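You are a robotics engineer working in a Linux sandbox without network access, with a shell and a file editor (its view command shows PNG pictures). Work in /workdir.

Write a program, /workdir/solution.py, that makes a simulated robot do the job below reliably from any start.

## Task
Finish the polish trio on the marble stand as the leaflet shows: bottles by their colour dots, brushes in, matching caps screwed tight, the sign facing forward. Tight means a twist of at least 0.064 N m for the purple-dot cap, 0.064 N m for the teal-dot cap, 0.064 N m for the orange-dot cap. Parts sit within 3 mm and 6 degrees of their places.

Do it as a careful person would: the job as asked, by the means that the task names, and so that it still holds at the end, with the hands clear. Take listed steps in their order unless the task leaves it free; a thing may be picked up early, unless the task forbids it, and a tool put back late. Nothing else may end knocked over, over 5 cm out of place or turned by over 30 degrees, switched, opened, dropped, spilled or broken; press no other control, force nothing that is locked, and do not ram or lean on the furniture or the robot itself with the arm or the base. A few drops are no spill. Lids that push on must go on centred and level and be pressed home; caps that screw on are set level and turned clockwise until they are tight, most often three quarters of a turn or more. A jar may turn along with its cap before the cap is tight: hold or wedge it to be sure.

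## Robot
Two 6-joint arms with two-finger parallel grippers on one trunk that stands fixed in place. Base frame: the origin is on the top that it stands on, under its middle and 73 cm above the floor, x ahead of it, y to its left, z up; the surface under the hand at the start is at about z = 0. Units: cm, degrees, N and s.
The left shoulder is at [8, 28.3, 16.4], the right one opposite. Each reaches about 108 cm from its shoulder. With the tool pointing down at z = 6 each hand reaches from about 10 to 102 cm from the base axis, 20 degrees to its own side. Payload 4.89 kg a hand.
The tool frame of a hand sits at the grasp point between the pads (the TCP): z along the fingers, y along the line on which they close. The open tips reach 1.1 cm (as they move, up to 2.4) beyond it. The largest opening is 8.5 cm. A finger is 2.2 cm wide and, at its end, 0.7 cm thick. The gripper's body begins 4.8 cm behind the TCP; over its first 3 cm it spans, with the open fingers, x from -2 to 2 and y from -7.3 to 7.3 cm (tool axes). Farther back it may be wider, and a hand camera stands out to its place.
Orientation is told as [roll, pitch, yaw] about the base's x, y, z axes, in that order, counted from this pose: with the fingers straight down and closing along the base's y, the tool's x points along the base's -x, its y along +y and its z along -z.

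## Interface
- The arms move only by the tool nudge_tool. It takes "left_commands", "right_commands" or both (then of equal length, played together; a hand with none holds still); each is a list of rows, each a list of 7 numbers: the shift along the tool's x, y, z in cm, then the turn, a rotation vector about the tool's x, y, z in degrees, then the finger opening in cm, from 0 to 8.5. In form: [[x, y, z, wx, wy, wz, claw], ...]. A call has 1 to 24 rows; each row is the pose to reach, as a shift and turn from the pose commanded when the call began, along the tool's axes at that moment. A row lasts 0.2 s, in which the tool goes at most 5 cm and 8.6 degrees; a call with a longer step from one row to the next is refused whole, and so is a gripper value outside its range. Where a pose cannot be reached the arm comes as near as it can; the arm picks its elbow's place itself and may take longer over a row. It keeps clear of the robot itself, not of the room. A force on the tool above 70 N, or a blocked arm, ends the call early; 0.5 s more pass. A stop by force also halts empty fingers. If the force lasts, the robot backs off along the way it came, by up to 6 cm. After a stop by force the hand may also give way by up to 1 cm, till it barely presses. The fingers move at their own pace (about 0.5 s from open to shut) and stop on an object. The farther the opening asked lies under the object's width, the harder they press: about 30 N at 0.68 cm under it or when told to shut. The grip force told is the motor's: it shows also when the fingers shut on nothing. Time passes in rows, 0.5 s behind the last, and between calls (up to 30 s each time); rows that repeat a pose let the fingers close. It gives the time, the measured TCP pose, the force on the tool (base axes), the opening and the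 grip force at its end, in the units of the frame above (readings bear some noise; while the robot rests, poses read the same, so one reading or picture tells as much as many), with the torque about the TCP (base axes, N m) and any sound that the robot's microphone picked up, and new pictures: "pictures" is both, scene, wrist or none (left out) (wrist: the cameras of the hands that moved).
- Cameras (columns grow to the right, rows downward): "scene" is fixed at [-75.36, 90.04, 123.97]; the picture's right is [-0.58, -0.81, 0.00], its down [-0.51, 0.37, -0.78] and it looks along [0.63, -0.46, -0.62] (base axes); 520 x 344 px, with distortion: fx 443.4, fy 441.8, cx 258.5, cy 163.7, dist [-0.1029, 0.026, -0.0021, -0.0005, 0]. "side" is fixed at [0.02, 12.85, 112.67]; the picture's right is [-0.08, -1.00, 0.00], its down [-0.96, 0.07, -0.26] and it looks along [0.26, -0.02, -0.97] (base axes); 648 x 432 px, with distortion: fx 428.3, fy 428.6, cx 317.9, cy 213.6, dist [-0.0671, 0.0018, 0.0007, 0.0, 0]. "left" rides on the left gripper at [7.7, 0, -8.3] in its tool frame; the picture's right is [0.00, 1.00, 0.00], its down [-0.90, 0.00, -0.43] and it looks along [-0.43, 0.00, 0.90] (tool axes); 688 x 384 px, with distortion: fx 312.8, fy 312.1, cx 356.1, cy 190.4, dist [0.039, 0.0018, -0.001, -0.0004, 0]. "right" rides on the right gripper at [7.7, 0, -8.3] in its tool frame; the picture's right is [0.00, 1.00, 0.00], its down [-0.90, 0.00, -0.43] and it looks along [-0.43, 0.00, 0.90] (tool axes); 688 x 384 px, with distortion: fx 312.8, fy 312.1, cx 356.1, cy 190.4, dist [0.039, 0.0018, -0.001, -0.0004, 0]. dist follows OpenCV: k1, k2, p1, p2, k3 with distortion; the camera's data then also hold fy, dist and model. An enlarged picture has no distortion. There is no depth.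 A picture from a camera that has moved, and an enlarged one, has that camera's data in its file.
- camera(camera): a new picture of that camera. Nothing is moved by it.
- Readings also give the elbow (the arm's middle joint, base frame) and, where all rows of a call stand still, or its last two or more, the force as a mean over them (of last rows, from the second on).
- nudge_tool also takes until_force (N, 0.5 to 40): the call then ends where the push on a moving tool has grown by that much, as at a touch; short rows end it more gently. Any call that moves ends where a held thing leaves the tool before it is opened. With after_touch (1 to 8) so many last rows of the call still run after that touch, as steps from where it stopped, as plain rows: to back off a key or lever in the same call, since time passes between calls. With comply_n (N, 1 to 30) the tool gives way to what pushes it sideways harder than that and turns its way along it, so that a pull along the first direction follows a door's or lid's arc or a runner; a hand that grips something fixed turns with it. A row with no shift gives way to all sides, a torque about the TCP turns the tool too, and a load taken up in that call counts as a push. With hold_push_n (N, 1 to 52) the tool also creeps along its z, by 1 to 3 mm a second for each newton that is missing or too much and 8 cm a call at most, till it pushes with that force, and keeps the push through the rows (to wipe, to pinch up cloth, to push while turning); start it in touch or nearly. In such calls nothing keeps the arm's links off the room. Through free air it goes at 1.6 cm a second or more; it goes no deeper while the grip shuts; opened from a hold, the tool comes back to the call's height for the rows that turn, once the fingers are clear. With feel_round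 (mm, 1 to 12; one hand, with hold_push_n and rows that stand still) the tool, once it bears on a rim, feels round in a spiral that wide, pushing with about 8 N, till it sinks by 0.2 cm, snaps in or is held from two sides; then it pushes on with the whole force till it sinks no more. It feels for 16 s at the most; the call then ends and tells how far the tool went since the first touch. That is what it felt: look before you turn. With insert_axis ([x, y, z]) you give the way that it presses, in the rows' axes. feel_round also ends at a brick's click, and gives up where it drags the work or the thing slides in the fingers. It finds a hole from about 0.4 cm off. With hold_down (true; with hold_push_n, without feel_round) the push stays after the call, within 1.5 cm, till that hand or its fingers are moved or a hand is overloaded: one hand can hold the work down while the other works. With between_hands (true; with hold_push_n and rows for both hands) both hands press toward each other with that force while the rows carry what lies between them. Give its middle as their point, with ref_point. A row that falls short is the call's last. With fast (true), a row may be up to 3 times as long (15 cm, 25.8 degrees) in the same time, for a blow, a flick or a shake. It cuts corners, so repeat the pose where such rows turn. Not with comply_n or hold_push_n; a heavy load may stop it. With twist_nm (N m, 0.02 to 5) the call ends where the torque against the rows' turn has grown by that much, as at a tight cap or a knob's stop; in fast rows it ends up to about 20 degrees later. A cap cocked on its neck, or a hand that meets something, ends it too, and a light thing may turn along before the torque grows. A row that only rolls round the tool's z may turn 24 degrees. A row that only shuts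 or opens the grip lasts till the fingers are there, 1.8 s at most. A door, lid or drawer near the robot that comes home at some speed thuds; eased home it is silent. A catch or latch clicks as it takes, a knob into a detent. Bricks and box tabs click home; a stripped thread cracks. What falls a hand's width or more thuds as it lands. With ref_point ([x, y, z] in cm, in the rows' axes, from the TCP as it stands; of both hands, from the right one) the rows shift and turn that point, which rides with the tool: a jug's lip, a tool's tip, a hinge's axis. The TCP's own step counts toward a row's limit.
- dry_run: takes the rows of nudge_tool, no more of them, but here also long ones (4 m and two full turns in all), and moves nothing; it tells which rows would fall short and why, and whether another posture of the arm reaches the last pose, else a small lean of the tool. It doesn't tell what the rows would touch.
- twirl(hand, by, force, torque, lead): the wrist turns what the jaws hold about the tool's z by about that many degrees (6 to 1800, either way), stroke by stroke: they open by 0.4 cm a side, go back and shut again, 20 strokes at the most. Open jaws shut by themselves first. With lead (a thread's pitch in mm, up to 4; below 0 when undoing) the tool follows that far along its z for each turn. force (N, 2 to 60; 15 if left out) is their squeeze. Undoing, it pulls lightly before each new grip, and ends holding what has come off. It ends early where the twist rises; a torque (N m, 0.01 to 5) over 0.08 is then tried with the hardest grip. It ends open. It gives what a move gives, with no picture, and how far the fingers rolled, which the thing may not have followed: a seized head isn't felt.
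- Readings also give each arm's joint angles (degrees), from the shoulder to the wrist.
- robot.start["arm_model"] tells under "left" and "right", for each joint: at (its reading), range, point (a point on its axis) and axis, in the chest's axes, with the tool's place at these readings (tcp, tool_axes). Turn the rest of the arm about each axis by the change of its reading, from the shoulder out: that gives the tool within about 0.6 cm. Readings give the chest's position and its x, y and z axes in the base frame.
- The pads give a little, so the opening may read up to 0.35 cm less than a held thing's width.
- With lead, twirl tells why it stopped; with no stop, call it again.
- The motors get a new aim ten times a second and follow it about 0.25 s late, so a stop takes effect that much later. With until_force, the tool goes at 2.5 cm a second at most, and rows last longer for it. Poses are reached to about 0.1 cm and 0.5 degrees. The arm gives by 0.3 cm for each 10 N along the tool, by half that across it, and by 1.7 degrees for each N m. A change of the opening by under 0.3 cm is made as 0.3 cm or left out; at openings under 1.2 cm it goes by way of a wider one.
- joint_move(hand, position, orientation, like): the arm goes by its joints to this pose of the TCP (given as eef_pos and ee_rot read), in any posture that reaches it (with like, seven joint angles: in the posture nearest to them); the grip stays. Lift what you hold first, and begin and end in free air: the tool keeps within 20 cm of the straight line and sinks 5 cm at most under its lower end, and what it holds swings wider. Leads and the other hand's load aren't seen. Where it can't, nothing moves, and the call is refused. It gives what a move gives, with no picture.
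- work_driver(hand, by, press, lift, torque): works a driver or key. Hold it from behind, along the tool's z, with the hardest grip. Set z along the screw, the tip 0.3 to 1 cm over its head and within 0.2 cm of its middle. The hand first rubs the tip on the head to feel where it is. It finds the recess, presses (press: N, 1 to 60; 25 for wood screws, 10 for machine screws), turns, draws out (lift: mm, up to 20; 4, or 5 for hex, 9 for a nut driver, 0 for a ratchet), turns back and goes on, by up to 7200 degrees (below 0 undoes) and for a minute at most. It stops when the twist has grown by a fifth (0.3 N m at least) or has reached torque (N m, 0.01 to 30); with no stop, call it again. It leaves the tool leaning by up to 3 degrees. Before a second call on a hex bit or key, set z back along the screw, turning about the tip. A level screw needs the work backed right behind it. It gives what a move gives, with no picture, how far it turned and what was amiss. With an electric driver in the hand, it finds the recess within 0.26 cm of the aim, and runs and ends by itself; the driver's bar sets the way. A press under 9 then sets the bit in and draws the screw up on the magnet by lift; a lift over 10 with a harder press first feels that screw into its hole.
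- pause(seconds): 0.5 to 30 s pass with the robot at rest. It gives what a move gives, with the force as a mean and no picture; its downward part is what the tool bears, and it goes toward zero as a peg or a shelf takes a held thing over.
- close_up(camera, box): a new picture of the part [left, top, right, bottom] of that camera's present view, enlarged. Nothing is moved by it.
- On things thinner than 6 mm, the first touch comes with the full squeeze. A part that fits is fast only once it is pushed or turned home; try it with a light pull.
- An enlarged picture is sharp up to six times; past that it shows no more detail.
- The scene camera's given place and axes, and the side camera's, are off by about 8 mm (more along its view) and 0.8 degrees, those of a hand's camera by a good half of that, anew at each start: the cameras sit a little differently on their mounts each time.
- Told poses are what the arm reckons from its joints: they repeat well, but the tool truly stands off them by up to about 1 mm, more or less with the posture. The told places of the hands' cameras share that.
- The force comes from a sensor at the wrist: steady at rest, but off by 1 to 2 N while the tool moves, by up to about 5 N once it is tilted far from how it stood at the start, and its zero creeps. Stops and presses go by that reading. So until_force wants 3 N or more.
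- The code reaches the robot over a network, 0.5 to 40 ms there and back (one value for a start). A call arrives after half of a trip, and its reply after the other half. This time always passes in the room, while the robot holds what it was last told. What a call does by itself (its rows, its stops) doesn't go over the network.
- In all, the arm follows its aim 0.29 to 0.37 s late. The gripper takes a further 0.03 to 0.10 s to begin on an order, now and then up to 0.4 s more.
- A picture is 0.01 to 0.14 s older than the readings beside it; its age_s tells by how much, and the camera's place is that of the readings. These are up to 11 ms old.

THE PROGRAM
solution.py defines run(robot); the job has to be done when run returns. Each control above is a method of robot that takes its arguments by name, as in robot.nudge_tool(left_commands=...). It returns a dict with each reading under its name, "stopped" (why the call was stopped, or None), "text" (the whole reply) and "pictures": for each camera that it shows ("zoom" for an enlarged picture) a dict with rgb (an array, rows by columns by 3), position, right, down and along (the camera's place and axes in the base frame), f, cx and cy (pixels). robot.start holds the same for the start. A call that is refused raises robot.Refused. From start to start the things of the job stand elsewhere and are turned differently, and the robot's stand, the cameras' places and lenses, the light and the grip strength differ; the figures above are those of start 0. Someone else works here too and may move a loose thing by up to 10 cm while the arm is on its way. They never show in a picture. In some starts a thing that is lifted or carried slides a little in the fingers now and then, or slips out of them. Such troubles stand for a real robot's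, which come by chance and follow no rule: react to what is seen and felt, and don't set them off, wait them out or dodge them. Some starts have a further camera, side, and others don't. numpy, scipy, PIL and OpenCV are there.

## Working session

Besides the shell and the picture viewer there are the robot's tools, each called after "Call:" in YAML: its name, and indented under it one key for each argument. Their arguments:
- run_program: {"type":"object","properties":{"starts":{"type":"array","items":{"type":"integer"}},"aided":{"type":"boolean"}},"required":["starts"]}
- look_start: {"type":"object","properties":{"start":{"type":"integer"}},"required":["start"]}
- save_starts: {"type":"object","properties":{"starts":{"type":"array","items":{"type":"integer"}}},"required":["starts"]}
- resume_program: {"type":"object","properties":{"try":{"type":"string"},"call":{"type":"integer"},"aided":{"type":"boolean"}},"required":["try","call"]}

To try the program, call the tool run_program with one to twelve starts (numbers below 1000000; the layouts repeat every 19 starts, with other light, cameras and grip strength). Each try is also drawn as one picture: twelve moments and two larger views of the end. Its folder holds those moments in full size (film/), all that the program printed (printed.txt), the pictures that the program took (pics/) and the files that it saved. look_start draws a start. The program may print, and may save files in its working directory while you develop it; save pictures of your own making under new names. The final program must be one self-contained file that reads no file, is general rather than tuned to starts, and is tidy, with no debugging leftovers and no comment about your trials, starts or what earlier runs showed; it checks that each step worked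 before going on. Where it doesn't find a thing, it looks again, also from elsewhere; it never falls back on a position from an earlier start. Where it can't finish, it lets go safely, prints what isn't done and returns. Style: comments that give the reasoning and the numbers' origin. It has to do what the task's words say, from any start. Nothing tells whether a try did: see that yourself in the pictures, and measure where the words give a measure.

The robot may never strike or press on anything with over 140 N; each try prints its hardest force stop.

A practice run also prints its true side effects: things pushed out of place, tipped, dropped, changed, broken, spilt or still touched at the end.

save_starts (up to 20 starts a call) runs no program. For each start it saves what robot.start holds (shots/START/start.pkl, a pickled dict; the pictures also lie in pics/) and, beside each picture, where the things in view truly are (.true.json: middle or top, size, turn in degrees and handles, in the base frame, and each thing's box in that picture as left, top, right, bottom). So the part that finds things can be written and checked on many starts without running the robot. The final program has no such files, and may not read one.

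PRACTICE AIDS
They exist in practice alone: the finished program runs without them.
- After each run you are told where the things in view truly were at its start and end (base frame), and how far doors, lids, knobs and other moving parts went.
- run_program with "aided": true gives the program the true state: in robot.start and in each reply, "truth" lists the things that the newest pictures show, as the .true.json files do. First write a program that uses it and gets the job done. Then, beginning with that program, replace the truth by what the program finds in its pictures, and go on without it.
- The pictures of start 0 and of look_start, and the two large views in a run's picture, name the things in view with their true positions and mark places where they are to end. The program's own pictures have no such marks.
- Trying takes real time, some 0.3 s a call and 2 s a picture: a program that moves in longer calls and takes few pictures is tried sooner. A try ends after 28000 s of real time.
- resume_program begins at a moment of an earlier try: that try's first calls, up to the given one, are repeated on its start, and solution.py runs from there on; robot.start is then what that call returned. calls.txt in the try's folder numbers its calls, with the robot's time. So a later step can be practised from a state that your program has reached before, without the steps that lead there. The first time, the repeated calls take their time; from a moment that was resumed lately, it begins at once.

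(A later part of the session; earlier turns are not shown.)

```bash
cd /workdir; cat dev/src/80_scout.py; cat dev/debug.py dev/fault.py
```

```text
# ---------------------------------------------------------------------------------------------
# Looking: where to hold the camera, and what is known of the table.
# ---------------------------------------------------------------------------------------------
AIM = 19.0  # degrees from the fingers: what is looked at shows a little above their tips
CLOSE = 21.0  # cm: about 15 pixels of the camera to a cm, and the fingers stay 10 cm up
SLANTS = (19, 32, 45)  # degrees from straight above
# Wide views for the left hand (mirrored for the right): x, y, slant, azimuth, from 46 cm.
SURVEY = [(27, 22, -6, 0), (27, 2, -6, 0), (13, 4, 4, -80), (20, -15, 14, -90)]


def viewpoints(target, distance, slant, azimuth):
    """Tool poses from which the camera sees the target, slant degrees from straight above."""
    axes = turn(Z, azimuth) @ turn(Y, AIM - np.asarray(slant, float)) @ TOOL_DOWN
    ahead = np.multiply.outer(distance, turn(Y, -AIM) @ Z) + CAMERA_PLACE
    return pose(target - (axes @ ahead[..., None])[..., 0], axes)


class Scout:
    """Takes the pictures, and keeps the room's model and the list of parts up to date."""

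    def __init__(self, rig):
        self.rig, self.room = rig, rig.room
        self.eyes = {hand: Eye() for hand in SIDE}
        self.stands = {}  # the stand's pose as each arm reckons it
        self.dots = None  # their colours, from the robot's right to its left
        self.rack = self.holder = None  # the poses of their boards
        self.parts = []
        self.missed = []  # tall parts that were not seen again, and may be there all the same

    def note(self, part):
        if part not in self.parts:
            self.parts.append(part)
        self.room.boxes[part] = part.box

    def forget(self, part):
        self.parts = [other for other in self.parts if other is not part]
        self.missed = [other for other in self.missed if other is not part]
        self.room.boxes.pop(part, None)

    def known(self, kind):
        return [part for part in self.parts if part.kind is kind]

    def picture(self, hand, target=None, size=None, skip=()):
        """A whole picture, or an enlarged one that is size cm wide at the target."""
        rig, tool = self.rig, self.rig.tool(hand)
        if target is None:
            view = View(rig.call("camera", camera=hand)["pictures"][hand], self.eyes[hand])
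        else:
            lens = rig.robot.start["pictures"][hand]
            frame = np.array(lens["rgb"].shape[1::-1])
            camera = tool @ pose(CAMERA_PLACE, turn(Y, -CAMERA_SLANT) @ turn(Z, 90))
            local = (target - camera[:3, 3]) @ camera[:3, :3]
            half = frame / 2 * np.clip(size * lens["f"] / local[2] / frame[0], 1 / 6, 1)
            middle = np.clip([lens["cx"], lens["cy"]] + lens["f"] * local[:2] / local[2],
                             half, frame - half)
            box = np.r_[middle - half, middle + half].round().astype(int).tolist()
            view = View(rig.call("close_up", camera=hand, box=box)["pictures"]["zoom"],
                        self.eyes[hand])
            view.boxes = self.room.near(target, 9, skip)
        links = np.concatenate([forward(hand, rig.joints(hand))[1][0],
                                arm_bulk(OTHER[hand], rig.joints(OTHER[hand]), OPEN)])
        view.cover_robot(tool, rig.width(hand), links)
        return view

    def close_view(self, hand, part):
        return self.picture(hand, part.middle, 27 if part.kind is SIGN else 15, [part])

    def vantage(self, hand, target, distances, slants, skip):
        """The tool poses from which a hand's camera has a clear view of the target, their joint
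        angles, and the directions from the target to the camera."""
        tools = viewpoints(target, *grid(distances, slants, np.arange(0, 360, 15)).T)
        joints = inverse(hand, tools)
        cameras = placed(tools, CAMERA_PLACE[None])[:, 0]
        sight = np.linspace(target + 2.5 * unit(cameras - target), cameras, 20, axis=1)
        robot = np.concatenate([MAST] + [forward(arm, PARK_JOINTS)[1][0, :5] for arm in SIDE])
        good = ((self.rig.clearance(hand, joints, self.rig.width(hand)) > TRAVEL_MARGIN)
                & (self.room.distance(sight, skip, table=False).min(1) > 0.7)
                & (ball_gap(balls(sight, 1.5), robot) > 0))
        return tools[good], joints[good], unit(cameras - target)[good]

    def go(self, hand, tool):
        """Whether the hand got there. If not, another view will do."""
        try:
            self.rig.travel(hand, tool)
        except Setback:
            return False
        return True

    def look(self, hand, target, size, count, distances=(CLOSE,), slants=SLANTS, skip=(),
             facing=None, earlier=()):
        """Up to count pictures of the target from directions that differ from each other and
        from those of earlier views; with facing, only from that side."""
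        tools, joints, ways = self.vantage(hand, target, distances, slants, skip)
        left = np.ones(len(tools), bool) if facing is None else ways @ facing > 0.4
        views = []
        while len(views) < count and left.any():
            taken = [unit(view.camera[:3, 3] - target) for view in [*earlier, *views]]
            apart = np.degrees(np.arccos(np.minimum(ways @ np.reshape(taken, (-1, 3)).T, 1)))
            score = (apart.min(1, initial=45) - 8 * ways[:, 2]
                     - np.abs(joints - self.rig.joints(hand)).max(1) / 12)
            best = np.where(left, score, -np.inf).argmax()
            left[best] = False
            if self.go(hand, tools[best]):
                views.append(self.picture(hand, target, size, skip))
        return views

    def best_hand(self, target, skip=()):
        """The hand with the most vantage points; changing hands takes time."""
        return max(SIDE, key=lambda hand: (1.3 if hand == self.rig.active else 1) * len(
            self.vantage(hand, target, [CLOSE], SLANTS, skip)[0]))

    def survey(self, jitter):
        """Wide views of all of the table, from both hands. They are varied by jitter (cm and
        degrees), and by more where the arm would have no room."""
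        views, spread = [], np.linspace(jitter, 8, 60)[:, None]
        for hand in sorted(SIDE, key=lambda hand: hand != self.rig.active):
            for view in SURVEY:
                x, y, slant, azimuth = (view + spread * self.rig.random.normal(size=(60, 4))).T
                tools = viewpoints(np.c_[x, y * SIDE[hand], 0 * x], 46, slant, azimuth * SIDE[hand])
                free = self.rig.clearance(hand, inverse(hand, tools), OPEN) > TRAVEL_MARGIN
                if free.any() and self.go(hand, tools[free][0]):
                    views.append(self.picture(hand))
        if not views:
            raise Setback("neither hand gets above the table")
        return views

    def find_stand(self, views):
        """Finds the stand in wide views. The first time, both cameras are calibrated on it."""
        for eye in self.eyes.values():
            eye.balance([view for view in views if view.eye is eye] or views)
        found = [dots for dots in map(find_dots, views) if dots]
        agreed = [sum(gap(dots[2], other[2])[0] < 2.5 for other in found) for dots in found]
        if max(agreed, default=0) < 2:
            raise Setback("the stand was not seen")
        self.dots, _, rough = found[np.argmax(agreed)]
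        if self.stands:
            self.shift_stand(self.stands["left"], rough)
            self.follow_stand(self.rig.active)
        else:
            self.room.furnish(rough)
            hands = sorted(SIDE, key=lambda hand: hand != self.rig.active)
            self.stands = {hand: self.measure_stand(hand, rough) for hand in hands}
            self.room.furnish(self.stands["left"])

    def sightings(self, hand, stand, size, distances, slants):
        """Yields views of the dots, size cm wide, with the dots' pixels."""
        views = []
        for distance in distances:
            for view in self.look(hand, placed(stand, DOTS)[1], size, 1, [distance], slants,
                                  ["unseen"], earlier=views):
                views.append(view)
                dots = find_dots(view)
                if dots and dots[0] == self.dots and gap(dots[2], stand)[0] < size / 4:
                    yield view, dots[1]

    def measure_stand(self, hand, rough):
        """Calibrates a hand's camera on five views or more, till the misfit is within the arm's own
        error. Returns the stand's pose as that arm reckons it."""
        seen, stand = [], None
        for sighting in self.sightings(hand, rough, 25, (25, 25, 25, 34, 25, 34, 25, 30, 28, 32),
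                                       (0, *SLANTS)):
            seen.append(sighting)
            if len(seen) >= 5:
                stand, misfit = calibrate(self.eyes[hand], seen)
                if misfit < 0.06:
                    break
        if stand is None:
            raise Setback(f"the {hand} camera could not be calibrated")
        return stand

    def follow_stand(self, hand):
        """The stand is loose, and putting a part in may drag it by a millimetre or two. It is
        looked at from straight above, where the bottles hide no dot. A move under the 0.6 mm that
        calibration leaves is taken for noise."""
        before = self.stands[hand]
        for view, pixels in self.sightings(hand, before, 50, (25, 29, 33), [0]):
            places = view.on_level(pixels, before[2, 3] + DOTS[0, 2])
            moved = np.linalg.norm(places - placed(before, DOTS), axis=1).max()
            if moved > 0.06:
                self.shift_stand(before, stand_under(places))
            if moved > 1:
                raise Lost("the stand has been moved")
            return

    def shift_stand(self, before, now):
        """What is on the stand has moved with it."""
        move = shifted(now, Z * (before - now)[2, 3]) @ np.linalg.inv(before)
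        for part in self.parts:
            if box_distance(np.r_[part.middle[:2], 1], before, STAND_HALF) < 0:
                part.at = move @ part.at
                self.note(part)
        self.stands = {hand: move @ stand for hand, stand in self.stands.items()}
        self.room.put_stand(self.stands["left"])

    def find_fixtures(self, views):
        """The leaflet, the rack and the holder. At first the brushes and the sign tell the boards
        apart."""
        ends = [board @ pose(axes=turn(Z, end)) for board in find_boards(views) for end in (0, 180)]
        if len(ends) < 4:
            raise Setback("the boards were not seen")
        if self.rack is None:
            self.rack = max(ends, key=lambda end: rack_evidence(views, end))
            self.holder, sign = max(
                ((end, sign) for end in ends if gap(end, self.rack)[0] > 1
                 for sign in sign_homes(end)), key=lambda pair: sign_evidence(views, pair[1]))
            for kind, at in [(SIGN, sign), *((BRUSH, at) for at in brush_homes(self.rack))]:
                self.note(Part(kind, None, at))
        else:
            self.rack, self.holder = (min(ends, key=lambda end: np.dot(gap(end, old), [1, 0.1]))
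                                      for old in (self.rack, self.holder))
        self.room.boxes.pop("unseen", None)
        for board, boxes in ((self.rack, RACK), (self.holder, HOLDER)):
            self.room.boxes.update({name: (board @ pose(middle), np.array(half))
                                    for name, (middle, half) in boxes.items()})
        self.room.put_leaflet("leaflet", shifted(find_leaflet(views, self.stands["left"]), -X))
        for view in views:  # a view has no say about what the bar hides from it
            view.cover(view.open, corners(*self.room.boxes["rack bar"]))

    def inspect(self, part, hand=None):
        """Measures a part from close by. If it is not seen, it is forgotten; but the arms keep
        clear of where a tall one was till all of its kind have been found."""
        tall = part in self.parts and part.middle[2] + part.kind.half[2] > LOOSE_HEIGHT + 1
        self.note(part)
        skip = [part, *self.missed]
        target = placed(part.at, part.kind.pieces[0].points).mean(0)
        hand = hand or self.best_hand(target, skip)
        if part.kind is SIGN:
            how = dict(size=27, distances=[28], slants=(32, 45), facing=-part.at[:3, 0])
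        elif len(self.vantage(hand, target, [CLOSE], SLANTS, skip)[0]) < 12:  # a cramped spot
            how = dict(size=15, distances=(CLOSE, 27, 33), slants=(6, *SLANTS, 58))
        else:
            how = dict(size=15)
        views, margin, seen = [], -1, part
        for count in (3, 1, 1):  # more views unless it is clearly there or clearly not
            views += self.look(hand, target, count=count, skip=skip, earlier=views, **how)
            if len(views) < 2:
                continue
            seen = copy.copy(part)
            margin = seen.fit(views, self.room.support(target)) - part.kind.least_match
            if margin < -0.15 or margin > 0.15 and (seen.colour or part.kind is not CAP):
                break
        if margin < 0 and part.tight:  # a cap that was felt to go tight can be nowhere else
            return True
        self.forget(part)
        if margin < 0 or any(np.linalg.norm(other.middle - seen.middle) < 0.7  # the same one
                             for other in self.known(part.kind)):
            if tall:
                self.missed.append(part)
                self.room.boxes[part] = part.box
            return False
        part.at, part.colour, part.hand = seen.at, seen.colour, hand
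        self.note(part)
        for other in self.missed:
            if len(self.known(other.kind)) >= other.kind.count:
                self.forget(other)
        return True

    def capped(self, part):
        """Whether a bottle or a brush is under a cap, which holds it in place and hides it."""
        return part.kind in (BOTTLE, BRUSH) and any(
            cap.at[2, 3] > CAP_TIGHT_Z - 1 and np.linalg.norm((cap.at - part.at)[:2, 3]) < 0.6
            for cap in self.parts + self.missed if cap.kind is CAP)

    def measure_turn(self, bottle):
        """Measures a bottle that can only have turned in its pocket."""
        hand = self.rig.active
        views = self.look(hand, bottle.middle, 15, 4, skip=[bottle])
        at = best_fit(views, bottle.pieces, bottle.at @ pose(axes=turn(Z, [0, -6, 6])),
                      LEVEL_MOTION)
        if len(views) < 2 or gap(at, bottle.at)[0] > 0.35:
            raise Setback(f"the {bottle} could not be measured")
        bottle.at, bottle.hand = at, hand
        self.note(bottle)

    def search(self, kind, views, homes=()):
        """Looks closely at the given poses and then at the likeliest ones in wide views, till all
        of a kind are known."""
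        for colour in COLOURS if kind is BOTTLE else [None]:
            def missing():
                have = [part for part in self.known(kind) if colour in (None, part.colour)]
                return len(have) < (1 if colour else kind.count)

            if missing():
                likely = likely_poses(views, kind, colour, self.stands["left"])
                likely = [at for at in likely  # not inside something else
                          if self.room.distance(placed(at, Z[None] * kind.half), (), False) > -0.3]
                for at in [*homes, *likely[:4 if colour else 6]]:
                    part = Part(kind, colour, at)
                    if missing() and not any(box_distance(part.middle, *other.box) < 0.4
                                             for other in self.known(kind)):
                        self.inspect(part)

    def map_clutter(self, views):
        """Whatever has a colour or is black, and is none of the known things, is in the way."""
        masks = [view.open.copy() for view in views]
        for view, mask in zip(views, masks):
            for at, half in self.room.boxes.values():
                if half.max() < 20:
                    view.cover(mask, corners(at, half, 0.25))
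        points = MAP + 1.7 * Z
        taken = np.maximum(vote(views, "gaudy", points, masks), vote(views, "dark", points, masks))
        taken = ndimage.binary_closing(ndimage.binary_opening(taken > 0.5), iterations=3)
        self.room.clutter = (ndimage.distance_transform_edt(~taken) - 0.5) * CELL




# ======================= DEV ONLY =======================
import pickle as _pk, time as _tm, traceback as _tb
np.set_printoptions(precision=2, suppress=True, linewidth=200)
import builtins as _bi
def print(*a):
    with open('log.txt', 'a') as f: _bi.print(*a, file=f)
    if str(a[0]).startswith(('Not done', 'The polish', 'Traceback')): _bi.print(*a)
class _Proxy:
    def __init__(self, robot):
        self._r = robot; self.start = robot.start; self.Refused = robot.Refused
        self.truth = {}; self.n = 0; self.t = 0; self.last_truth = []; self.LOG = []
    def __getattr__(self, name):
        f = getattr(self._r, name)
        def call(**kw):
            r = f(**kw); self.n += 1
            self.t = r.get('time_s', self.t)
            if r.get('truth') is not None and r.get('pictures'): self.last_truth = r['truth']
            if r.get('stopped') and 'changed by as much' not in r['stopped'] and name != 'twirl': print(f'   [{self.n}] {name} stopped: {r["stopped"]}')
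            if name == 'twirl' or 'feel_round' in kw:
                print(f'   [{self.n}] {name}:', ' | '.join(l for l in r['text'].split('\n') if not any(k in l for k in ('joint', 'elbow', 'chest', 'eef', 'ee_rot', 'force:', 'torque:', 'truth', 'head pan', 'commanded pose', 'time_s', 'right_width', 'left_width')))[:600])
            for l in r['text'].split('\n'):
                if 'sound' in l.lower() or 'microphone' in l.lower(): print(f'   [{self.n}] SOUND', l[:200])
                if 'leant' in l or 'out of reach' in l or 'left the' in l: print(f'   [{self.n}] NOTE', l[:200])
            return r
        return call
_P = None
_NAMES = {'bottle': 'polish bottle', 'cap': 'dot cap', 'brush': 'brush', 'sign': 'header sign'}
def _true(kind, near):
    c = [t for t in _P.last_truth if _NAMES[kind.name] in t['name'] and 'rack' not in t['name']]
    if not c: return None
    return min(c, key=lambda t: np.linalg.norm(np.array(t['centre']) - near))
def _ts(t, mid):
    return '' if t is None else f"TRUE {t['name']} d={np.array(t['centre']) - mid} yaw {t['yaw']} tilt {t.get('tilt')}"
def _wrap(cls, name, after=None, before=None):
    f = getattr(cls, name)
    def g(self, *a, **k):
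        if before: before(self, *a, **k)
        t0 = _tm.process_time()
        r = f(self, *a, **k)
        if after: after(self, r, _tm.process_time() - t0, *a, **k)
        return r
    setattr(cls, name, g)
def _say(*a): print(f'[{_P.n} {_P.t:.0f}s]', *a)
def _pack(v):
    return dict(png=cv2.imencode('.png', v.rgb)[1], open=cv2.imencode('.png', v.open)[1], told=v.told, focal=v.focal, centre=v.centre, boxes=v.boxes, error=v.eye.error, white=v.eye.white)
_lastfit = {}
def _fit_before(self, views, floor): _lastfit['guess'] = self.at
def _fit_after(self, r, dt, views, floor):
    t = _true(self.kind, self.middle)
    _say(f'   fit {self} n={len(views)} q={r:.2f} mid={self.middle} tilt={tilt(self.at):.0f} yaw={heading(self.at[:3,0]):.1f} {dt:.1f}s', _ts(t, self.middle))
    _P.LOG.append(dict(tag='fit', n=_P.n, kind=self.kind.name, colour=self.colour, guess=_lastfit['guess'], floor=floor, at=self.at, q=r, true=t, views=[_pack(v) for v in views]))
_wrap(Part, 'fit', _fit_after, _fit_before)
def _stays_after(self, r, dt, view):
    seen = refine([view], self.pieces, self.at, FINE, np.vstack([view.camera[:3, :2], np.zeros((3, 2))]))
    _say(f'   stays {r} off={gap(seen, self.at)[0]:.2f} q={match([view], self.pieces, seen):.2f}', _ts(_true(self.kind, self.middle), self.middle))
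    _P.LOG.append(dict(tag='stays', n=_P.n, kind=self.kind.name, colour=self.colour, at=self.at, r=r, views=[_pack(view)]))
_wrap(Part, 'stays', _stays_after)
_wrap(Scout, 'find_stand', lambda s, r, dt, v: _say('stand', s.dots, {h: (s.stands[h][:3, 3], round(heading(s.stands[h][:3, 0]), 2)) for h in s.stands}))
def _fs_before(s, h): _lastfit['stand'] = s.stands[h]; _lastfit['n'] = _P.n
def _fs_after(s, r, dt, h):
    t = [t for t in _P.last_truth if 'marble' in t['name']]
    _say(f'   follow {h} calls={_P.n - _lastfit["n"]} moved={(s.stands[h] - _lastfit["stand"])[:2, 3]} yaw {heading(s.stands[h][:3, 0]):.2f}', t and f"TRUE d={np.array(t[0]['centre'][:2]) - s.stands[h][:2, 3]} yaw {t[0]['yaw']}")
_wrap(Scout, 'follow_stand', _fs_after, _fs_before)
_wrap(Scout, 'measure_turn', lambda s, r, dt, b: _say(f'   turn {b} yaw={heading(b.at[:3,0]):.1f}', _ts(_true(b.kind, b.middle), b.middle)))
_wrap(Handler, 'adjust', None, lambda s, p, t, m, d=0: _say(f'ADJUST {p} by {d:.1f}'))
_cal = calibrate
def calibrate(eye, sightings):
    r = _cal(eye, sightings)
    _say(f'   calibrate n={len(sightings)} misfit={r[1]:.3f} stand={r[0][:3,3]} yaw={heading(r[0][:3,0]):.2f} e={eye.error[:3,3]}')
    _P.LOG.append(dict(tag='cal', n=_P.n, S=[(v.told, v.focal, v.centre, p) for v, p in sightings]))
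    return r
_wrap(Scout, 'survey', lambda s, r, dt, **k: (_say('survey', len(r)), _P.LOG.append(dict(tag='survey', n=_P.n, views=[_pack(v) for v in r]))))
_wrap(Scout, 'search', lambda s, r, dt, kind, *a: _say('searched', kind.name, [str(p) for p in s.known(kind)]))
_wrap(Scout, 'map_clutter', lambda s, r, dt, v: _P.LOG.append(dict(tag='room', n=_P.n, clutter=s.room.clutter.astype('f2'), boxes={str(k) + ('' if isinstance(k, str) else str(id(k))): b for k, b in s.room.boxes.items()})))
_wrap(Job, 'choose', lambda s, r, dt, *a: _say(f'choose {dt:.1f}s', r and (str(r[0]), r[1], r[2], r[3].hand)))
def _move_before(s, part, plan):
    _say(f'MOVE {part} -> {plan.goal.name} {plan.hand} score={plan.score:.2f} lean {lean(part.at @ plan.grasp):.0f}/{lean(plan.target @ plan.grasp):.0f} open {plan.opening:.1f} grasp {plan.grasp[:3,3]} target {plan.target[:3,3]}' + (f' side {plan.sidestep}' if plan.sidestep.any() else ''))
    _lastfit['held'] = (part, plan)
_wrap(Handler, 'move', None, _move_before)
_wrap(Handler, 'drag', None, lambda s, part, plan: _say(f'DRAG {part} {plan.hand} lean {lean(part.at @ plan.grasp):.0f} open {plan.opening:.1f} by {plan.sidestep}'))
def _inhand(rig, what):
    if 'held' not in _lastfit or not (len(rig.load[_lastfit['held'][1].hand]) or what == 'grip'): return
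    part, plan = _lastfit['held']; h = plan.hand
    tool = rig.tool(h); at = tool @ np.linalg.inv(plan.grasp); mid = placed(at, Z[None] * part.kind.half)[0]
    r = _P.camera(camera=h); t = _true(part.kind, mid)
    d = None if t is None else (np.array(t['centre']) - mid) @ tool[:3, :3]
    _say(f'   inhand {what} w={rig.width(h)} f={rig.state[h + "_grasp_force"]} dtool={d} tilt exp {tilt(at):.0f}', _ts(t, mid))
    P = dict(r['pictures'][h]); P['png'] = cv2.imencode('.png', P.pop('rgb'))[1]
    _P.LOG.append(dict(tag='inhand', n=_P.n, what=what, kind=part.kind.name, colour=part.colour, hand=h, tool=tool, grasp=plan.grasp, true=t, pic=P, width=rig.width(h), error=_J.scout.eyes[h].error, white=_J.scout.eyes[h].white))
if 'STUDY' in globals():
    _wrap(Handler, 'clasp', lambda s, r, dt, *a: _inhand(s.rig, 'grip'))
    _wrap(Handler, 'pick', lambda s, r, dt, *a: _inhand(s.rig, 'lifted'))
    _wrap(Rig, 'travel', lambda s, r, dt, h, g: len(s.load[h]) and _inhand(s, 'hover'))
    _wrap(Handler, 'lower', lambda s, r, dt, *a: (_inhand(s.rig, 'down'), _lastfit.pop('held', 0)))
_wrap(Handler, 'lower', lambda s, r, dt, part, plan: _say(f'   lowered short={r:.2f} force={s.rig.state[plan.hand + "_force"]}'))
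_J = None
def _keep(s, r, dt, robot):
    global _J
    _J = s
_wrap(Job, '__init__', _keep)
_run = run
def run(robot):
    global _P
    _P = _Proxy(robot)
    try: _run(_P)
    except Exception: print(_tb.format_exc())
    finally:
        _say('END cpu', round(_tm.process_time()))
        _pk.dump(_P.LOG, open('log.pkl', 'wb'))
# ---- injected faults
_count = {}
_travel, _play = Rig.travel, Rig.play
def _ftravel(s, h, g):
    if len(s.load[h]) and 'held' in _lastfit:
        k = _lastfit['held'][0].kind.name; _count[k] = _count.get(k, 0) + 1
        _count['now'] = (k, _count[k]) in (('bottle', 1), ('bottle', 4), ('cap', 2))
    try: return _travel(s, h, g)
    finally: _count['now'] = False
def _fplay(s, h, poses, **g):
    if _count.get('now'):
        _count['now'] = False
        _play(s, h, poses[:max(1, int(len(poses) * s.random.uniform(.1, .9)))], **g)
        a = s.asked[h]; s.fingers(h, s.width(h) + 1.2); s.fingers(h, a)
        _say('FAULT drop at', s.tool(h)[:3, 3]); return 'the held thing left the tool'
    return _play(s, h, poses, **g)
Rig.travel, Rig.play = _ftravel, _fplay
_act = Rig.act
def _fact(s, control, **k):
    if control == 'twirl' and not _count.get('tw'):
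        _count['tw'] = 1; _act(s, control, **dict(k, by=150)); _say('FAULT twirl')
        return 'the twist at the wrist rose to the torque asked for'
    return _act(s, control, **k)
Rig.act = _fact
```

```bash
cd /workdir; cat dev/src/10_geometry.py dev/src/20_arm.py dev/src/30_room.py dev/src/40_rig.py
```

```text
# ---------------------------------------------------------------------------------------------
# Geometry. A pose is a 4 x 4 matrix; stacks of poses are handled at once.
# ---------------------------------------------------------------------------------------------
X, Y, Z = np.eye(3)
TOOL_DOWN = np.diag([-1.0, 1.0, -1.0])  # the tool's axes at roll = pitch = yaw = 0


def unit(v):
    return v / np.linalg.norm(v, axis=-1, keepdims=True)


def turn(axis, degrees):
    return Rotation.from_rotvec(np.multiply.outer(np.radians(degrees), axis)).as_matrix()


def pose(place=(0, 0, 0), axes=np.eye(3)):
    place, axes = np.asarray(place, float), np.asarray(axes, float)
    out = np.zeros(np.broadcast_shapes(place.shape[:-1], axes.shape[:-2]) + (4, 4))
    out[..., :3, :3], out[..., :3, 3], out[..., 3, 3] = axes, place, 1
    return out


def shifted(at, by):
    """The pose moved by a vector of the base frame."""
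    return pose(at[..., :3, 3] + by, at[..., :3, :3])


def backed(tool, cm):
    """The tool's pose drawn back along its fingers."""
    return tool @ pose(np.multiply.outer(cm, -Z))


def placed(at, points):
    """Points given in the frame of a pose, in the frame that the pose is given in."""
    return points @ np.swapaxes(at[..., :3, :3], -1, -2) + at[..., None, :3, 3]


def gap(a, b):
    """Distance (cm) and angle (degrees) between two poses."""
    cosine = (np.sum(a[..., :3, :3] * b[..., :3, :3], axis=(-1, -2)) - 1) / 2
    return (np.linalg.norm(a[..., :3, 3] - b[..., :3, 3], axis=-1),
            np.degrees(np.arccos(np.clip(cosine, -1, 1))))


def between(a, b, shares):
    """Poses on the straight way from a to b."""
    swing = Rotation.from_matrix(a[:3, :3].T @ b[:3, :3]).as_rotvec()
    return pose(a[:3, 3] + np.outer(shares, b[:3, 3] - a[:3, 3]),
                a[:3, :3] @ Rotation.from_rotvec(np.outer(shares, swing)).as_matrix())


def heading(v):
    return np.degrees(np.arctan2(v[..., 1], v[..., 0]))


def tilt(at):
    """Degrees between the pose's z axis and straight up."""
    return np.degrees(np.arccos(np.clip(at[..., 2, 2], -1, 1)))


def lean(tool):
    """Degrees between the fingers and straight down."""
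    return 180 - tilt(tool)


def grid(xs, ys, zs):
    return np.stack(np.meshgrid(xs, ys, zs, indexing="ij"), -1).reshape(-1, 3).astype(float)


def balls(centres, radius):
    """Rows of x, y, z, radius: the form in which the robot and its load meet obstacles."""
    centres = np.asarray(centres, float)
    return np.concatenate([centres, np.full(centres.shape[:-1] + (1,), radius)], -1)


def rod(a, b, radius, count):
    return balls(np.linspace(a, b, count, axis=-2), radius)


def corners(at, half, radius=0.0):
    return balls(placed(at, grid(*[[-1, 1]] * 3) * half), radius)


def box_distance(points, at, half):
    """From points to a box, given by the pose of its middle and its half sizes; < 0 inside."""
    over = np.abs((points - at[:3, 3]) @ at[:3, :3]) - half
    outside = np.linalg.norm(np.maximum(over, 0), axis=-1)
    return np.where(outside > 0, outside, over.max(-1))


def box_blocks(eye, points, at, half):
    """Whether a box is in the way from the eye to the points."""
    origin, rays = (eye - at[:3, 3]) @ at[:3, :3], (points - eye) @ at[:3, :3] + 1e-9
    near, far = (-half - origin) / rays, (half - origin) / rays
    enter, leave = np.minimum(near, far).max(-1), np.maximum(near, far).min(-1)
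    return np.maximum(enter, 0) < np.minimum(leave, 1)


def ball_gap(a, b):
    """The least gap between two sets of balls."""
    ca, cb = a[..., :3], b[..., :3]
    squares = ((ca ** 2).sum(-1)[..., None] + (cb ** 2).sum(-1)[..., None, :]
               - 2 * ca @ np.swapaxes(cb, -1, -2))
    return (np.sqrt(np.maximum(squares, 0)) - a[..., 3:] - b[..., None, :, 3]).min((-1, -2))


# ---------------------------------------------------------------------------------------------
# The arms: kinematics and bulk. Lengths and ranges follow from robot.start["arm_model"].
# ---------------------------------------------------------------------------------------------
SIDE = {"left": 1, "right": -1}
OTHER = {"left": "right", "right": "left"}
UPPER_ARM, FOREARM, WRIST_LINK, TOOL_LENGTH, WRIST_INSET = 42.5, 39.2, 10.0, 24.2, 13.4
# The joint ranges less a few degrees, and short of the stretched elbow and the straight wrist,
# where a small move of the tool would need a large one of the joints.
JOINT_LOW = np.array([-160, -90, 15, -60, 18, -171])
JOINT_HIGH = np.array([160, 105, 160, 267, 162, 171])
# The idle arm stands tall, its shoulder turned back, so the other one reaches all of the table.
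PARK_JOINTS = np.array([45.0, 0, 42, 87, 135, 45])
OPEN = 8.5
CAMERA_PLACE, CAMERA_SLANT = np.array([7.7, 0, -8.3]), 25.5  # in the tool's frame, as told


def arm_root(hand):
    return np.array([6.0, 42.0 * SIDE[hand], 16.4])


def pan_axes(hand, pan):
    """Level unit vectors: along the arm, and across it toward the robot's middle."""
    out = np.concatenate([np.cos(pan), -SIDE[hand] * np.sin(pan), 0 * pan], -1)
    return out, -SIDE[hand] * np.cross(Z, out)


def forward(hand, joints):
    """For rows of joint angles: tool poses, and balls round the upper and the lower links."""
    pan, lift, bend, pitch, swing, roll = np.radians(np.atleast_2d(joints)).T[..., None]
    out, inward = pan_axes(hand, pan)
    root = arm_root(hand) + 0 * out
    elbow = root + 0.7 * inward + UPPER_ARM * (np.sin(lift) * out + np.cos(lift) * Z)
    wrist = elbow + FOREARM * (np.sin(lift + bend) * out + np.cos(lift + bend) * Z)
    corner = wrist + (WRIST_INSET - 0.7) * inward
    link = np.cos(lift + bend - pitch) * out - np.sin(lift + bend - pitch) * Z
    tool_z = np.cos(swing) * inward + SIDE[hand] * np.sin(swing) * np.cross(link, inward)
    tool_x = SIDE[hand] * np.sin(roll) * np.cross(tool_z, link) - np.cos(roll) * link
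    knuckle = corner + WRIST_LINK * link
    tool = pose(knuckle + TOOL_LENGTH * tool_z,
                np.stack([tool_x, np.cross(tool_z, tool_x), tool_z], -1))
    upper = np.concatenate([  # radii of the housings and tubes as the cameras show them
        rod(root - 16 * Z, root - 16 * Z, 7.4, 1), rod(root - 10 * Z, root + 2 * Z, 6.2, 4),
        rod(root + 4 * inward, root + 15.8 * inward, 6.2, 4),
        rod(root + 13.8 * inward, elbow + 13.1 * inward, 5.0, 11)], 1)
    lower = np.concatenate([  # the large ball takes in the rim of the elbow's outer cover
        rod(elbow + 14 * inward, elbow + 7 * inward, 5.8, 2), rod(elbow, elbow, 8.0, 1),
        rod(elbow, wrist, 4.0, 10), rod(wrist - 2 * inward, corner, 4.2, 4),
        rod(corner, corner + 11 * link, 4.2, 4),
        rod(knuckle - 2 * tool_z, knuckle + 9 * tool_z, 4.2, 4)], 1)
    return tool, upper, lower


def inverse(hand, tools):
    """Joint angles for tool poses in the start's posture (elbow up); NaN where out of range."""
    tools = np.reshape(tools, (-1, 4, 4))
    tool_x, tool_z = tools[:, :3, 0], tools[:, :3, 2]
    knuckle = tools[:, :3, 3] - TOOL_LENGTH * tool_z - arm_root(hand)
    with np.errstate(invalid="ignore", divide="ignore"):
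        pan = (-SIDE[hand] * np.arctan2(knuckle[:, 1], knuckle[:, 0])
               - np.arcsin(WRIST_INSET / np.maximum(np.hypot(*knuckle[:, :2].T), 1e-6)))
        out, inward = pan_axes(hand, pan[:, None])
        swing = np.arccos(np.sum(tool_z * inward, 1))
        slope = np.arctan2(-np.sum(tool_z * out, 1), -tool_z[:, 2])
        link = np.cos(slope)[:, None] * out - np.sin(slope)[:, None] * Z
        wrist = knuckle - WRIST_LINK * link
        reach, rise = np.sum(wrist * out, 1), wrist[:, 2]
        bend = np.arccos((reach ** 2 + rise ** 2 - UPPER_ARM ** 2 - FOREARM ** 2)
                         / (2 * UPPER_ARM * FOREARM))
        lift = np.arctan2(reach, rise) - np.arctan2(FOREARM * np.sin(bend),
                                                    UPPER_ARM + FOREARM * np.cos(bend))
        roll = np.arctan2(SIDE[hand] * np.sum(tool_x * np.cross(tool_z, link), 1),
                          -np.sum(tool_x * link, 1))
        joints = np.degrees(np.stack([pan, lift, bend, lift + bend - slope, swing, roll], 1))
        # The knuckle has to stay 8 cm ahead of the pan axis, or the pan joint whips round.
        good = (((joints > JOINT_LOW) & (joints < JOINT_HIGH)).all(1)
                & (np.sum(knuckle * out, 1) > 8))
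    joints[~good] = np.nan
    return joints


def tip_reach(opening):
    """How far the finger tips lie beyond the TCP. They swing on links of 5.75 cm, which gives the
    told 1.1 cm when open and 2.4 cm when shut."""
    return np.sqrt(5.75 ** 2 - (opening / 2 - 0.57) ** 2) - 3.3


def finger_bulk(opening):
    """Balls round each finger in the tool's frame; the pads' edges are exact points."""
    half, tip = opening / 2, tip_reach(opening)
    knee = np.array([0, 5.0 + 0.2 * opening, -7.6 - 0.2 * (opening - 3)])
    finger = np.concatenate([
        balls(grid(np.linspace(-1.1, 1.1, 5), [half, half + 0.75], [tip]), 0),
        balls(grid([-1.1, 1.1], [half, half + 0.75], tip - np.arange(0.6, 3.8, 0.6)), 0),
        balls(grid([-0.75, 0, 0.75], [half + 1.4], tip - np.arange(0.6, 3.8, 1.0)), 0),
        balls(grid([-1, 0, 1], [half + 1.0], [tip - 4.5]), 0.9),
        balls(grid([-0.4, 0.4], [half + 2.4], [tip - 5.1]), 0.9),
        rod([0, half + 2.4, tip - 5.1], knee + [0, 0.4, 0], 1.2, 4)[1:]])
    return finger, finger * [1, -1, 1, 1]


def hand_bulk(opening):
    """Balls round the gripper in the tool's frame, from its told sizes and from pictures."""
    return np.concatenate([
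        *finger_bulk(opening),
        balls(grid([0], [-2.2, 0, 2.2], [-7.0]), 2.4),  # palm
        rod([0, 0, -11.0], [0, 0, -13.5], 4.3, 2),  # body
        balls(grid([-4.3], [0], [-9.9, -11.6]), 2.3),  # the box on its back
        balls([[8.5, 0, -10.6]], 2.8), balls([[5.5, 0, -12.2]], 1.3)])  # camera and strut


# ---------------------------------------------------------------------------------------------
# The room. The robot keeps clear of itself only, so every move is checked against this model.
# ---------------------------------------------------------------------------------------------
# The mast of the robot's head, measured in pictures: foot, leaning pole and head, and a bracket.
MAST = np.concatenate([rod([0, 0, 1], [0, 0, 4], 5.0, 2), rod([0, 0, 9], [-13, 0, 76], 2.4, 24),
                       balls([[-12, 0, 86]], 12)])
MAST_BRACKET = (pose([-2.4, 0, 9.1]), np.array([9.8, 2.8, 1.7]))
ARM_FEET = balls([[*arm_root(hand)[:2], z] for hand in SIDE for z in (0, 4)], 7.4)
FEET = np.concatenate([MAST[:1], ARM_FEET])
LEAFLET_SLOPE = turn(Y, 30)  # the leaflets lean back
LINK_MARGIN = 1.2  # the links are modelled less exactly than the fingers
# The robot halts short of its own body: by dry_run, at gaps of 1 to 3.4 cm between these balls.
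SELF_MARGIN, SURE_SELF_MARGIN = 1.3, 3.4
CELL = 0.25  # the maps of the table: cell size, first cell, and cell centres
MAP_CORNER = np.array([-6.0, -56.0])
MAP = grid(np.arange(-6, 54, CELL), np.arange(-56, 56, CELL), [0]).reshape(240, 448, 3)
NO_CLUTTER = np.full(MAP.shape[:2], 99.0)
CLUTTER_HEIGHT = 2.3  # the tallest loose things of the other job near the parts


def map_value(layer, points):
    cells = np.moveaxis((points[..., :2] - MAP_CORNER) / CELL, -1, 0)
    return ndimage.map_coordinates(layer, cells, order=1, mode="nearest")


class Room:
    """Named boxes (pose of the middle, half sizes), the table, and low clutter on it."""

    def __init__(self):
        self.boxes = {"bracket": MAST_BRACKET,
                      # Until the table has been seen, all that may stand on it is one block, and
                      # the leaflets and the wall are taken to be as near as they can be.
                      "unseen": (pose([54, 0, 0]), np.array([30, 150, 14])),
                      "leaflet": (pose([75, 0, 0]), np.array([25, 150, 27])),
                      "wall": (pose([0, -73, 0]), np.array([150, 20, 150]))}
        self.clutter = NO_CLUTTER  # a map of the level distance to the nearest clutter

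    def put_stand(self, stand):
        self.boxes["stand"] = (stand @ pose(Z * STAND_HALF[2]), STAND_HALF)

    def put_leaflet(self, name, face):
        """A leaflet is 42 cm wide and stands up to 12 cm to either side of its usual place."""
        self.boxes[name] = (face @ pose([15, 0, 16]), np.array([15, 40, 16]))

    def furnish(self, stand):
        """The stand and the workplace round it, as pictures show it: the leaflets' feet are 13 cm
        or more behind its middle, that of the other job 40 cm or more to its left; the window sill
        is 38 cm behind it and the wall 60 cm to its right."""
        x, y = stand[:2, 3]
        self.put_stand(stand)
        self.put_leaflet("leaflet", pose([x + 13, y, 0], LEAFLET_SLOPE))
        self.put_leaflet("other leaflet", pose([x + 13, y + 75, 0], LEAFLET_SLOPE))
        self.boxes.update(window=(pose([x + 58, 0, 0]), np.array([20, 150, 150])),
                          wall=(pose([0, y - 80, 0]), np.array([150, 20, 150])))

    def near(self, point, reach, skip=()):
        return [box for name, box in self.boxes.items()
                if name not in skip and box_distance(point, *box) < reach]

    def distance(self, points, skip=(), table=True):
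        """From points to the nearest thing; past 8 cm it may be told too large."""
        level, above = map_value(self.clutter, points), points[..., 2] - CLUTTER_HEIGHT
        least = np.where(level > 0, np.hypot(level, np.maximum(above, 0)), above)
        if table:
            least = np.minimum(least, points[..., 2])
        low, high = points.reshape(-1, 3).min(0), points.reshape(-1, 3).max(0)
        for box in self.near((low + high) / 2, np.linalg.norm(high - low) / 2 + 8, skip):
            least = np.minimum(least, box_distance(points, *box))
        return least

    def space(self, points, skip):
        """From points to the nearest thing that stands on the table, the robot's feet too."""
        return np.minimum(self.distance(points, skip, table=False),
                          ball_gap(balls(points[..., None, :], 0), FEET))

    def support(self, point):
        """The height of what a small thing at this place stands on."""
        return max([0] + [at[2, 3] + half[2] for name, (at, half) in self.boxes.items()
                          if name in ("rack board", "sign board", "stand")
                          and box_distance(np.r_[point[:2], at[2, 3]], at, half) < 0])

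    def ball_gap(self, bulk, skip=(), table=True):
        return (self.distance(bulk[..., :3], skip, table) - bulk[..., 3]).min(-1)


def carried(tools, bulk):
    """Balls of the tool's frame in the base frame, for each tool pose."""
    centres = placed(tools, bulk[:, :3])
    return np.concatenate([centres, np.broadcast_to(bulk[:, 3:], centres[..., :1].shape)], -1)


def arm_bulk(hand, joints, opening):
    tool, upper, lower = forward(hand, joints)
    return np.concatenate([upper, lower, carried(tool, hand_bulk(opening))], 1)[0]


# ---------------------------------------------------------------------------------------------
# Moving.
# ---------------------------------------------------------------------------------------------
class Setback(Exception):
    """A step did not work out. The caller looks again and tries anew."""


class Lost(Setback):
    """Something is not where it was believed to be, so the whole table has to be seen again."""


ROW_CM, ROW_DEGREES, MAX_ROWS = 4.2, 7.6, 24  # a little under the limits of nudge_tool
TRAVEL_MARGIN = 1.5  # cm: the arm follows late, and so cuts the corners of its way
LOOSE_HEIGHT = 5.9  # of a bottle on a board; someone may have put one anywhere, so travel above it
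EMPTY = np.zeros((0, 4))


class Rig:
    """The two arms. One works while the other is parked."""

    def __init__(self, robot, room):
        self.robot, self.room, self.state = robot, room, robot.start
        self.asked = {hand: OPEN for hand in SIDE}  # the finger openings last asked for
        self.load = {hand: EMPTY for hand in SIDE}  # balls round what is held
        self.active = None
        self.random = np.random.default_rng(0)

    def call(self, control, **arguments):
        try:
            return getattr(self.robot, control)(**arguments)
        except self.robot.Refused as refusal:
            raise Setback(f"{control} was refused: {refusal}") from refusal

    def act(self, control, **arguments):
        """Calls a control that moves the robot. Returns why it stopped early, or None."""
        self.state = self.call(control, **arguments)
        return self.state["stopped"]

    def tool(self, hand):
        axes = Rotation.from_euler("xyz", self.state[hand + "_ee_rot"], degrees=True).as_matrix()
        return pose(self.state[hand + "_eef_pos"], axes @ TOOL_DOWN)

    def joints(self, hand):
        return np.delete(self.state[hand + "_joint angles"], 2)  # the third is a dummy

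    def width(self, hand):
        return self.state[hand + "_width"]

    def gaps(self, hand, joints, opening, load=EMPTY, skip=(), other=None):
        """For rows of joint angles, the gaps (cm) to the room and to the robot's own body; -9 for
        rows out of reach. The other arm counts as parked unless its joints are given."""
        joints = np.atleast_2d(joints)
        to_room, to_self = np.full((2, len(joints)), -9.0)
        idle = arm_bulk(OTHER[hand], PARK_JOINTS if other is None else other, OPEN)
        body = np.concatenate([idle[idle[:, 3] > 1], MAST, ARM_FEET])
        bulk = np.concatenate([hand_bulk(opening), load])
        reachable = np.flatnonzero(np.isfinite(joints[:, 0]))
        for first in range(0, len(reachable), 200):  # in batches, to spare memory
            rows = reachable[first:first + 200]
            tool, upper, lower = forward(hand, joints[rows])
            gripper = carried(tool, bulk)
            links = np.concatenate([upper[:, 8:], lower], 1)  # all but the foot and shoulder
            to_room[rows] = np.minimum(self.room.ball_gap(gripper, skip),
                                       self.room.ball_gap(links, skip) - LINK_MARGIN)
            to_self[rows] = np.min([ball_gap(np.concatenate([gripper, links], 1), body),
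                                    ball_gap(np.concatenate([gripper, lower[:, 11:]], 1), upper),
                                    ball_gap(gripper, lower[:, :15])], 0)
        return to_room, to_self

    def clearance(self, *arguments, **options):
        """The room that is left (cm), for the arguments of gaps."""
        to_room, to_self = self.gaps(*arguments, **options)
        return np.minimum(to_room, to_self - SELF_MARGIN)

    def play(self, hand, poses, **guards):
        """Runs the tool through the poses. Returns why it stopped early, or None."""
        for first in range(0, len(poses), MAX_ROWS):
            steps = np.linalg.inv(self.tool(hand)) @ poses[first:first + MAX_ROWS]
            turns = Rotation.from_matrix(steps[:, :3, :3]).as_rotvec(degrees=True)
            rows = np.c_[steps[:, :3, 3], turns, np.full(len(steps), self.asked[hand])]
            if self.act("nudge_tool", **{hand + "_commands": rows.tolist()}, **guards):
                return self.state["stopped"]
        return None

    def line(self, hand, goal, step=2.0, **guards):
        """Straight to the goal, in rows of at most step cm."""
        start = self.tool(hand)
        cm, degrees = gap(start, goal)
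        count = int(max(cm / step, degrees / ROW_DEGREES)) + 1
        return self.play(hand, between(start, goal, np.arange(1, count + 1) / count), **guards)

    def settle(self, hand, goal, cm=0.04, degrees=0.25):
        """Takes out the servo's rest error: rows count from the commanded pose, so a row made
        from the measured one adds just what is missing."""
        for _ in range(3):
            off, turned = gap(self.tool(hand), goal)
            if off < cm and turned < degrees:
                return
            self.line(hand, goal)
        if gap(self.tool(hand), goal)[0] > 0.25:  # poses are reached to about 0.1 cm
            raise Setback("the arm fell short")

    def fingers(self, hand, opening):
        self.asked[hand] = float(np.clip(opening, 0, OPEN))
        self.play(hand, np.stack([self.tool(hand)] * 2))

    def route(self, hand, start, goal, opening, load, skip=(), other=None):
        """Joint angles along a free way from start to goal, or None. Where the straight way in
        joint space is barred, random detours grow from both ends till two of them meet."""
        bulk = np.concatenate([hand_bulk(opening), load])

        def room_along(way):
            lowest = (carried(forward(hand, way)[0], bulk) @ [0, 0, 1, -1]).min(1)
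            return np.minimum(self.clearance(hand, way, opening, load, skip, other),
                              lowest - LOOSE_HEIGHT)

        ends = list(zip(room_along([start, goal]), forward(hand, [start, goal])[0]))

        def leg(a, b):
            way = np.linspace(a, b, int(np.abs(b - a).max() / 1.5) + 2)
            tools = forward(hand, way)[0]
            # The margin grows from what the ends allow, by 2 mm for each cm away from them.
            needed = np.minimum(TRAVEL_MARGIN, np.min(
                [room - 0.15 + 0.2 * gap(tools, tool)[0] for room, tool in ends], 0))
            inner = np.abs(way - start).max(1) > 8  # the arm may begin outside its usual range
            free = (np.isfinite(inverse(hand, tools[inner])).all()
                    and all((room_along(way[::n]) > needed[::n]).all() for n in (6, 1)))
            return way if free else None

        trees = [start[None]], [goal[None]]
        for attempt in range(500):
            mine, theirs = trees[attempt % 2], trees[1 - attempt % 2]
            if attempt:
                stem = mine[self.random.integers(len(mine))]
                stop = self.detour(hand, stem[-1], theirs[0][0])
                twig = leg(stem[-1], stop) if np.isfinite(stop).all() else None
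                if twig is None:
                    continue
                mine.append(np.vstack([stem, twig]))
            nearest = min(theirs, key=lambda way: np.abs(way[-1] - mine[-1][-1]).max())
            link = leg(mine[-1][-1], nearest[-1])
            if link is not None:
                return np.vstack([mine[-1], link, nearest[::-1]])[::-1 if attempt % 2 else 1]
        return None

    def detour(self, hand, start, goal):
        """Joint angles part of the way to the goal and from there up, back along the fingers and
        aside. The tool keeps its slope, so that a bottle stays upright."""
        share, up, back, aside = self.random.uniform(size=4) ** [2, 1, 2, 2]
        tool = backed(forward(hand, start + 0.6 * share * (goal - start))[0][0], 10 * back)
        swerve = aside * self.random.normal(size=4)
        return inverse(hand, pose(tool[:3, 3] + 12 * up * Z + 8 * swerve[:3],
                                  turn(Z, 25 * swerve[3]) @ tool[:3, :3]))[0]

    def travel(self, hand, goal):
        """Through free air to a tool pose."""
        self.take_turn(hand)
        joints = inverse(hand, goal)[0]
        if not np.isfinite(joints).all():
            raise Setback("out of reach")
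        way = self.route(hand, self.joints(hand), joints, self.width(hand), self.load[hand],
                         other=self.joints(OTHER[hand]))
        if way is None:
            raise Setback("no free way")
        tools = forward(hand, way)[0]
        cm, degrees = gap(tools[:-1], tools[1:])
        # Rows are counted along the way, and the first and last are short, to start softly.
        spent = np.r_[0, np.cumsum(np.maximum(cm / ROW_CM, degrees / ROW_DEGREES) + 1e-9)]
        count = int(spent[-1]) + 1
        marks = spent[-1] * np.r_[0.3, np.arange(1, count), count - 0.3, count] / count
        rows = np.stack([np.interp(marks, spent, column) for column in way.T], 1)
        stopped = self.play(hand, forward(hand, rows)[0])
        if stopped or gap(self.tool(hand), goal)[0] > 1.0:
            raise Setback(f"the arm did not arrive: {stopped}")

    def take_turn(self, hand):
        if self.active != hand:
            self.park()
            self.active = hand

    def park(self):
        if self.active:
            self.travel(self.active, forward(self.active, PARK_JOINTS)[0][0])
            self.active = None

    def rise(self):
        """The hands may start close to the leaflets: first straight up past their top edges."""
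        for hand in SIDE:
            tool = self.tool(hand)
            self.line(hand, shifted(tool, Z * max(0, 36 - tool[2, 3])), ROW_CM)
        for hand in SIDE:
            self.active = hand
            self.park()
```

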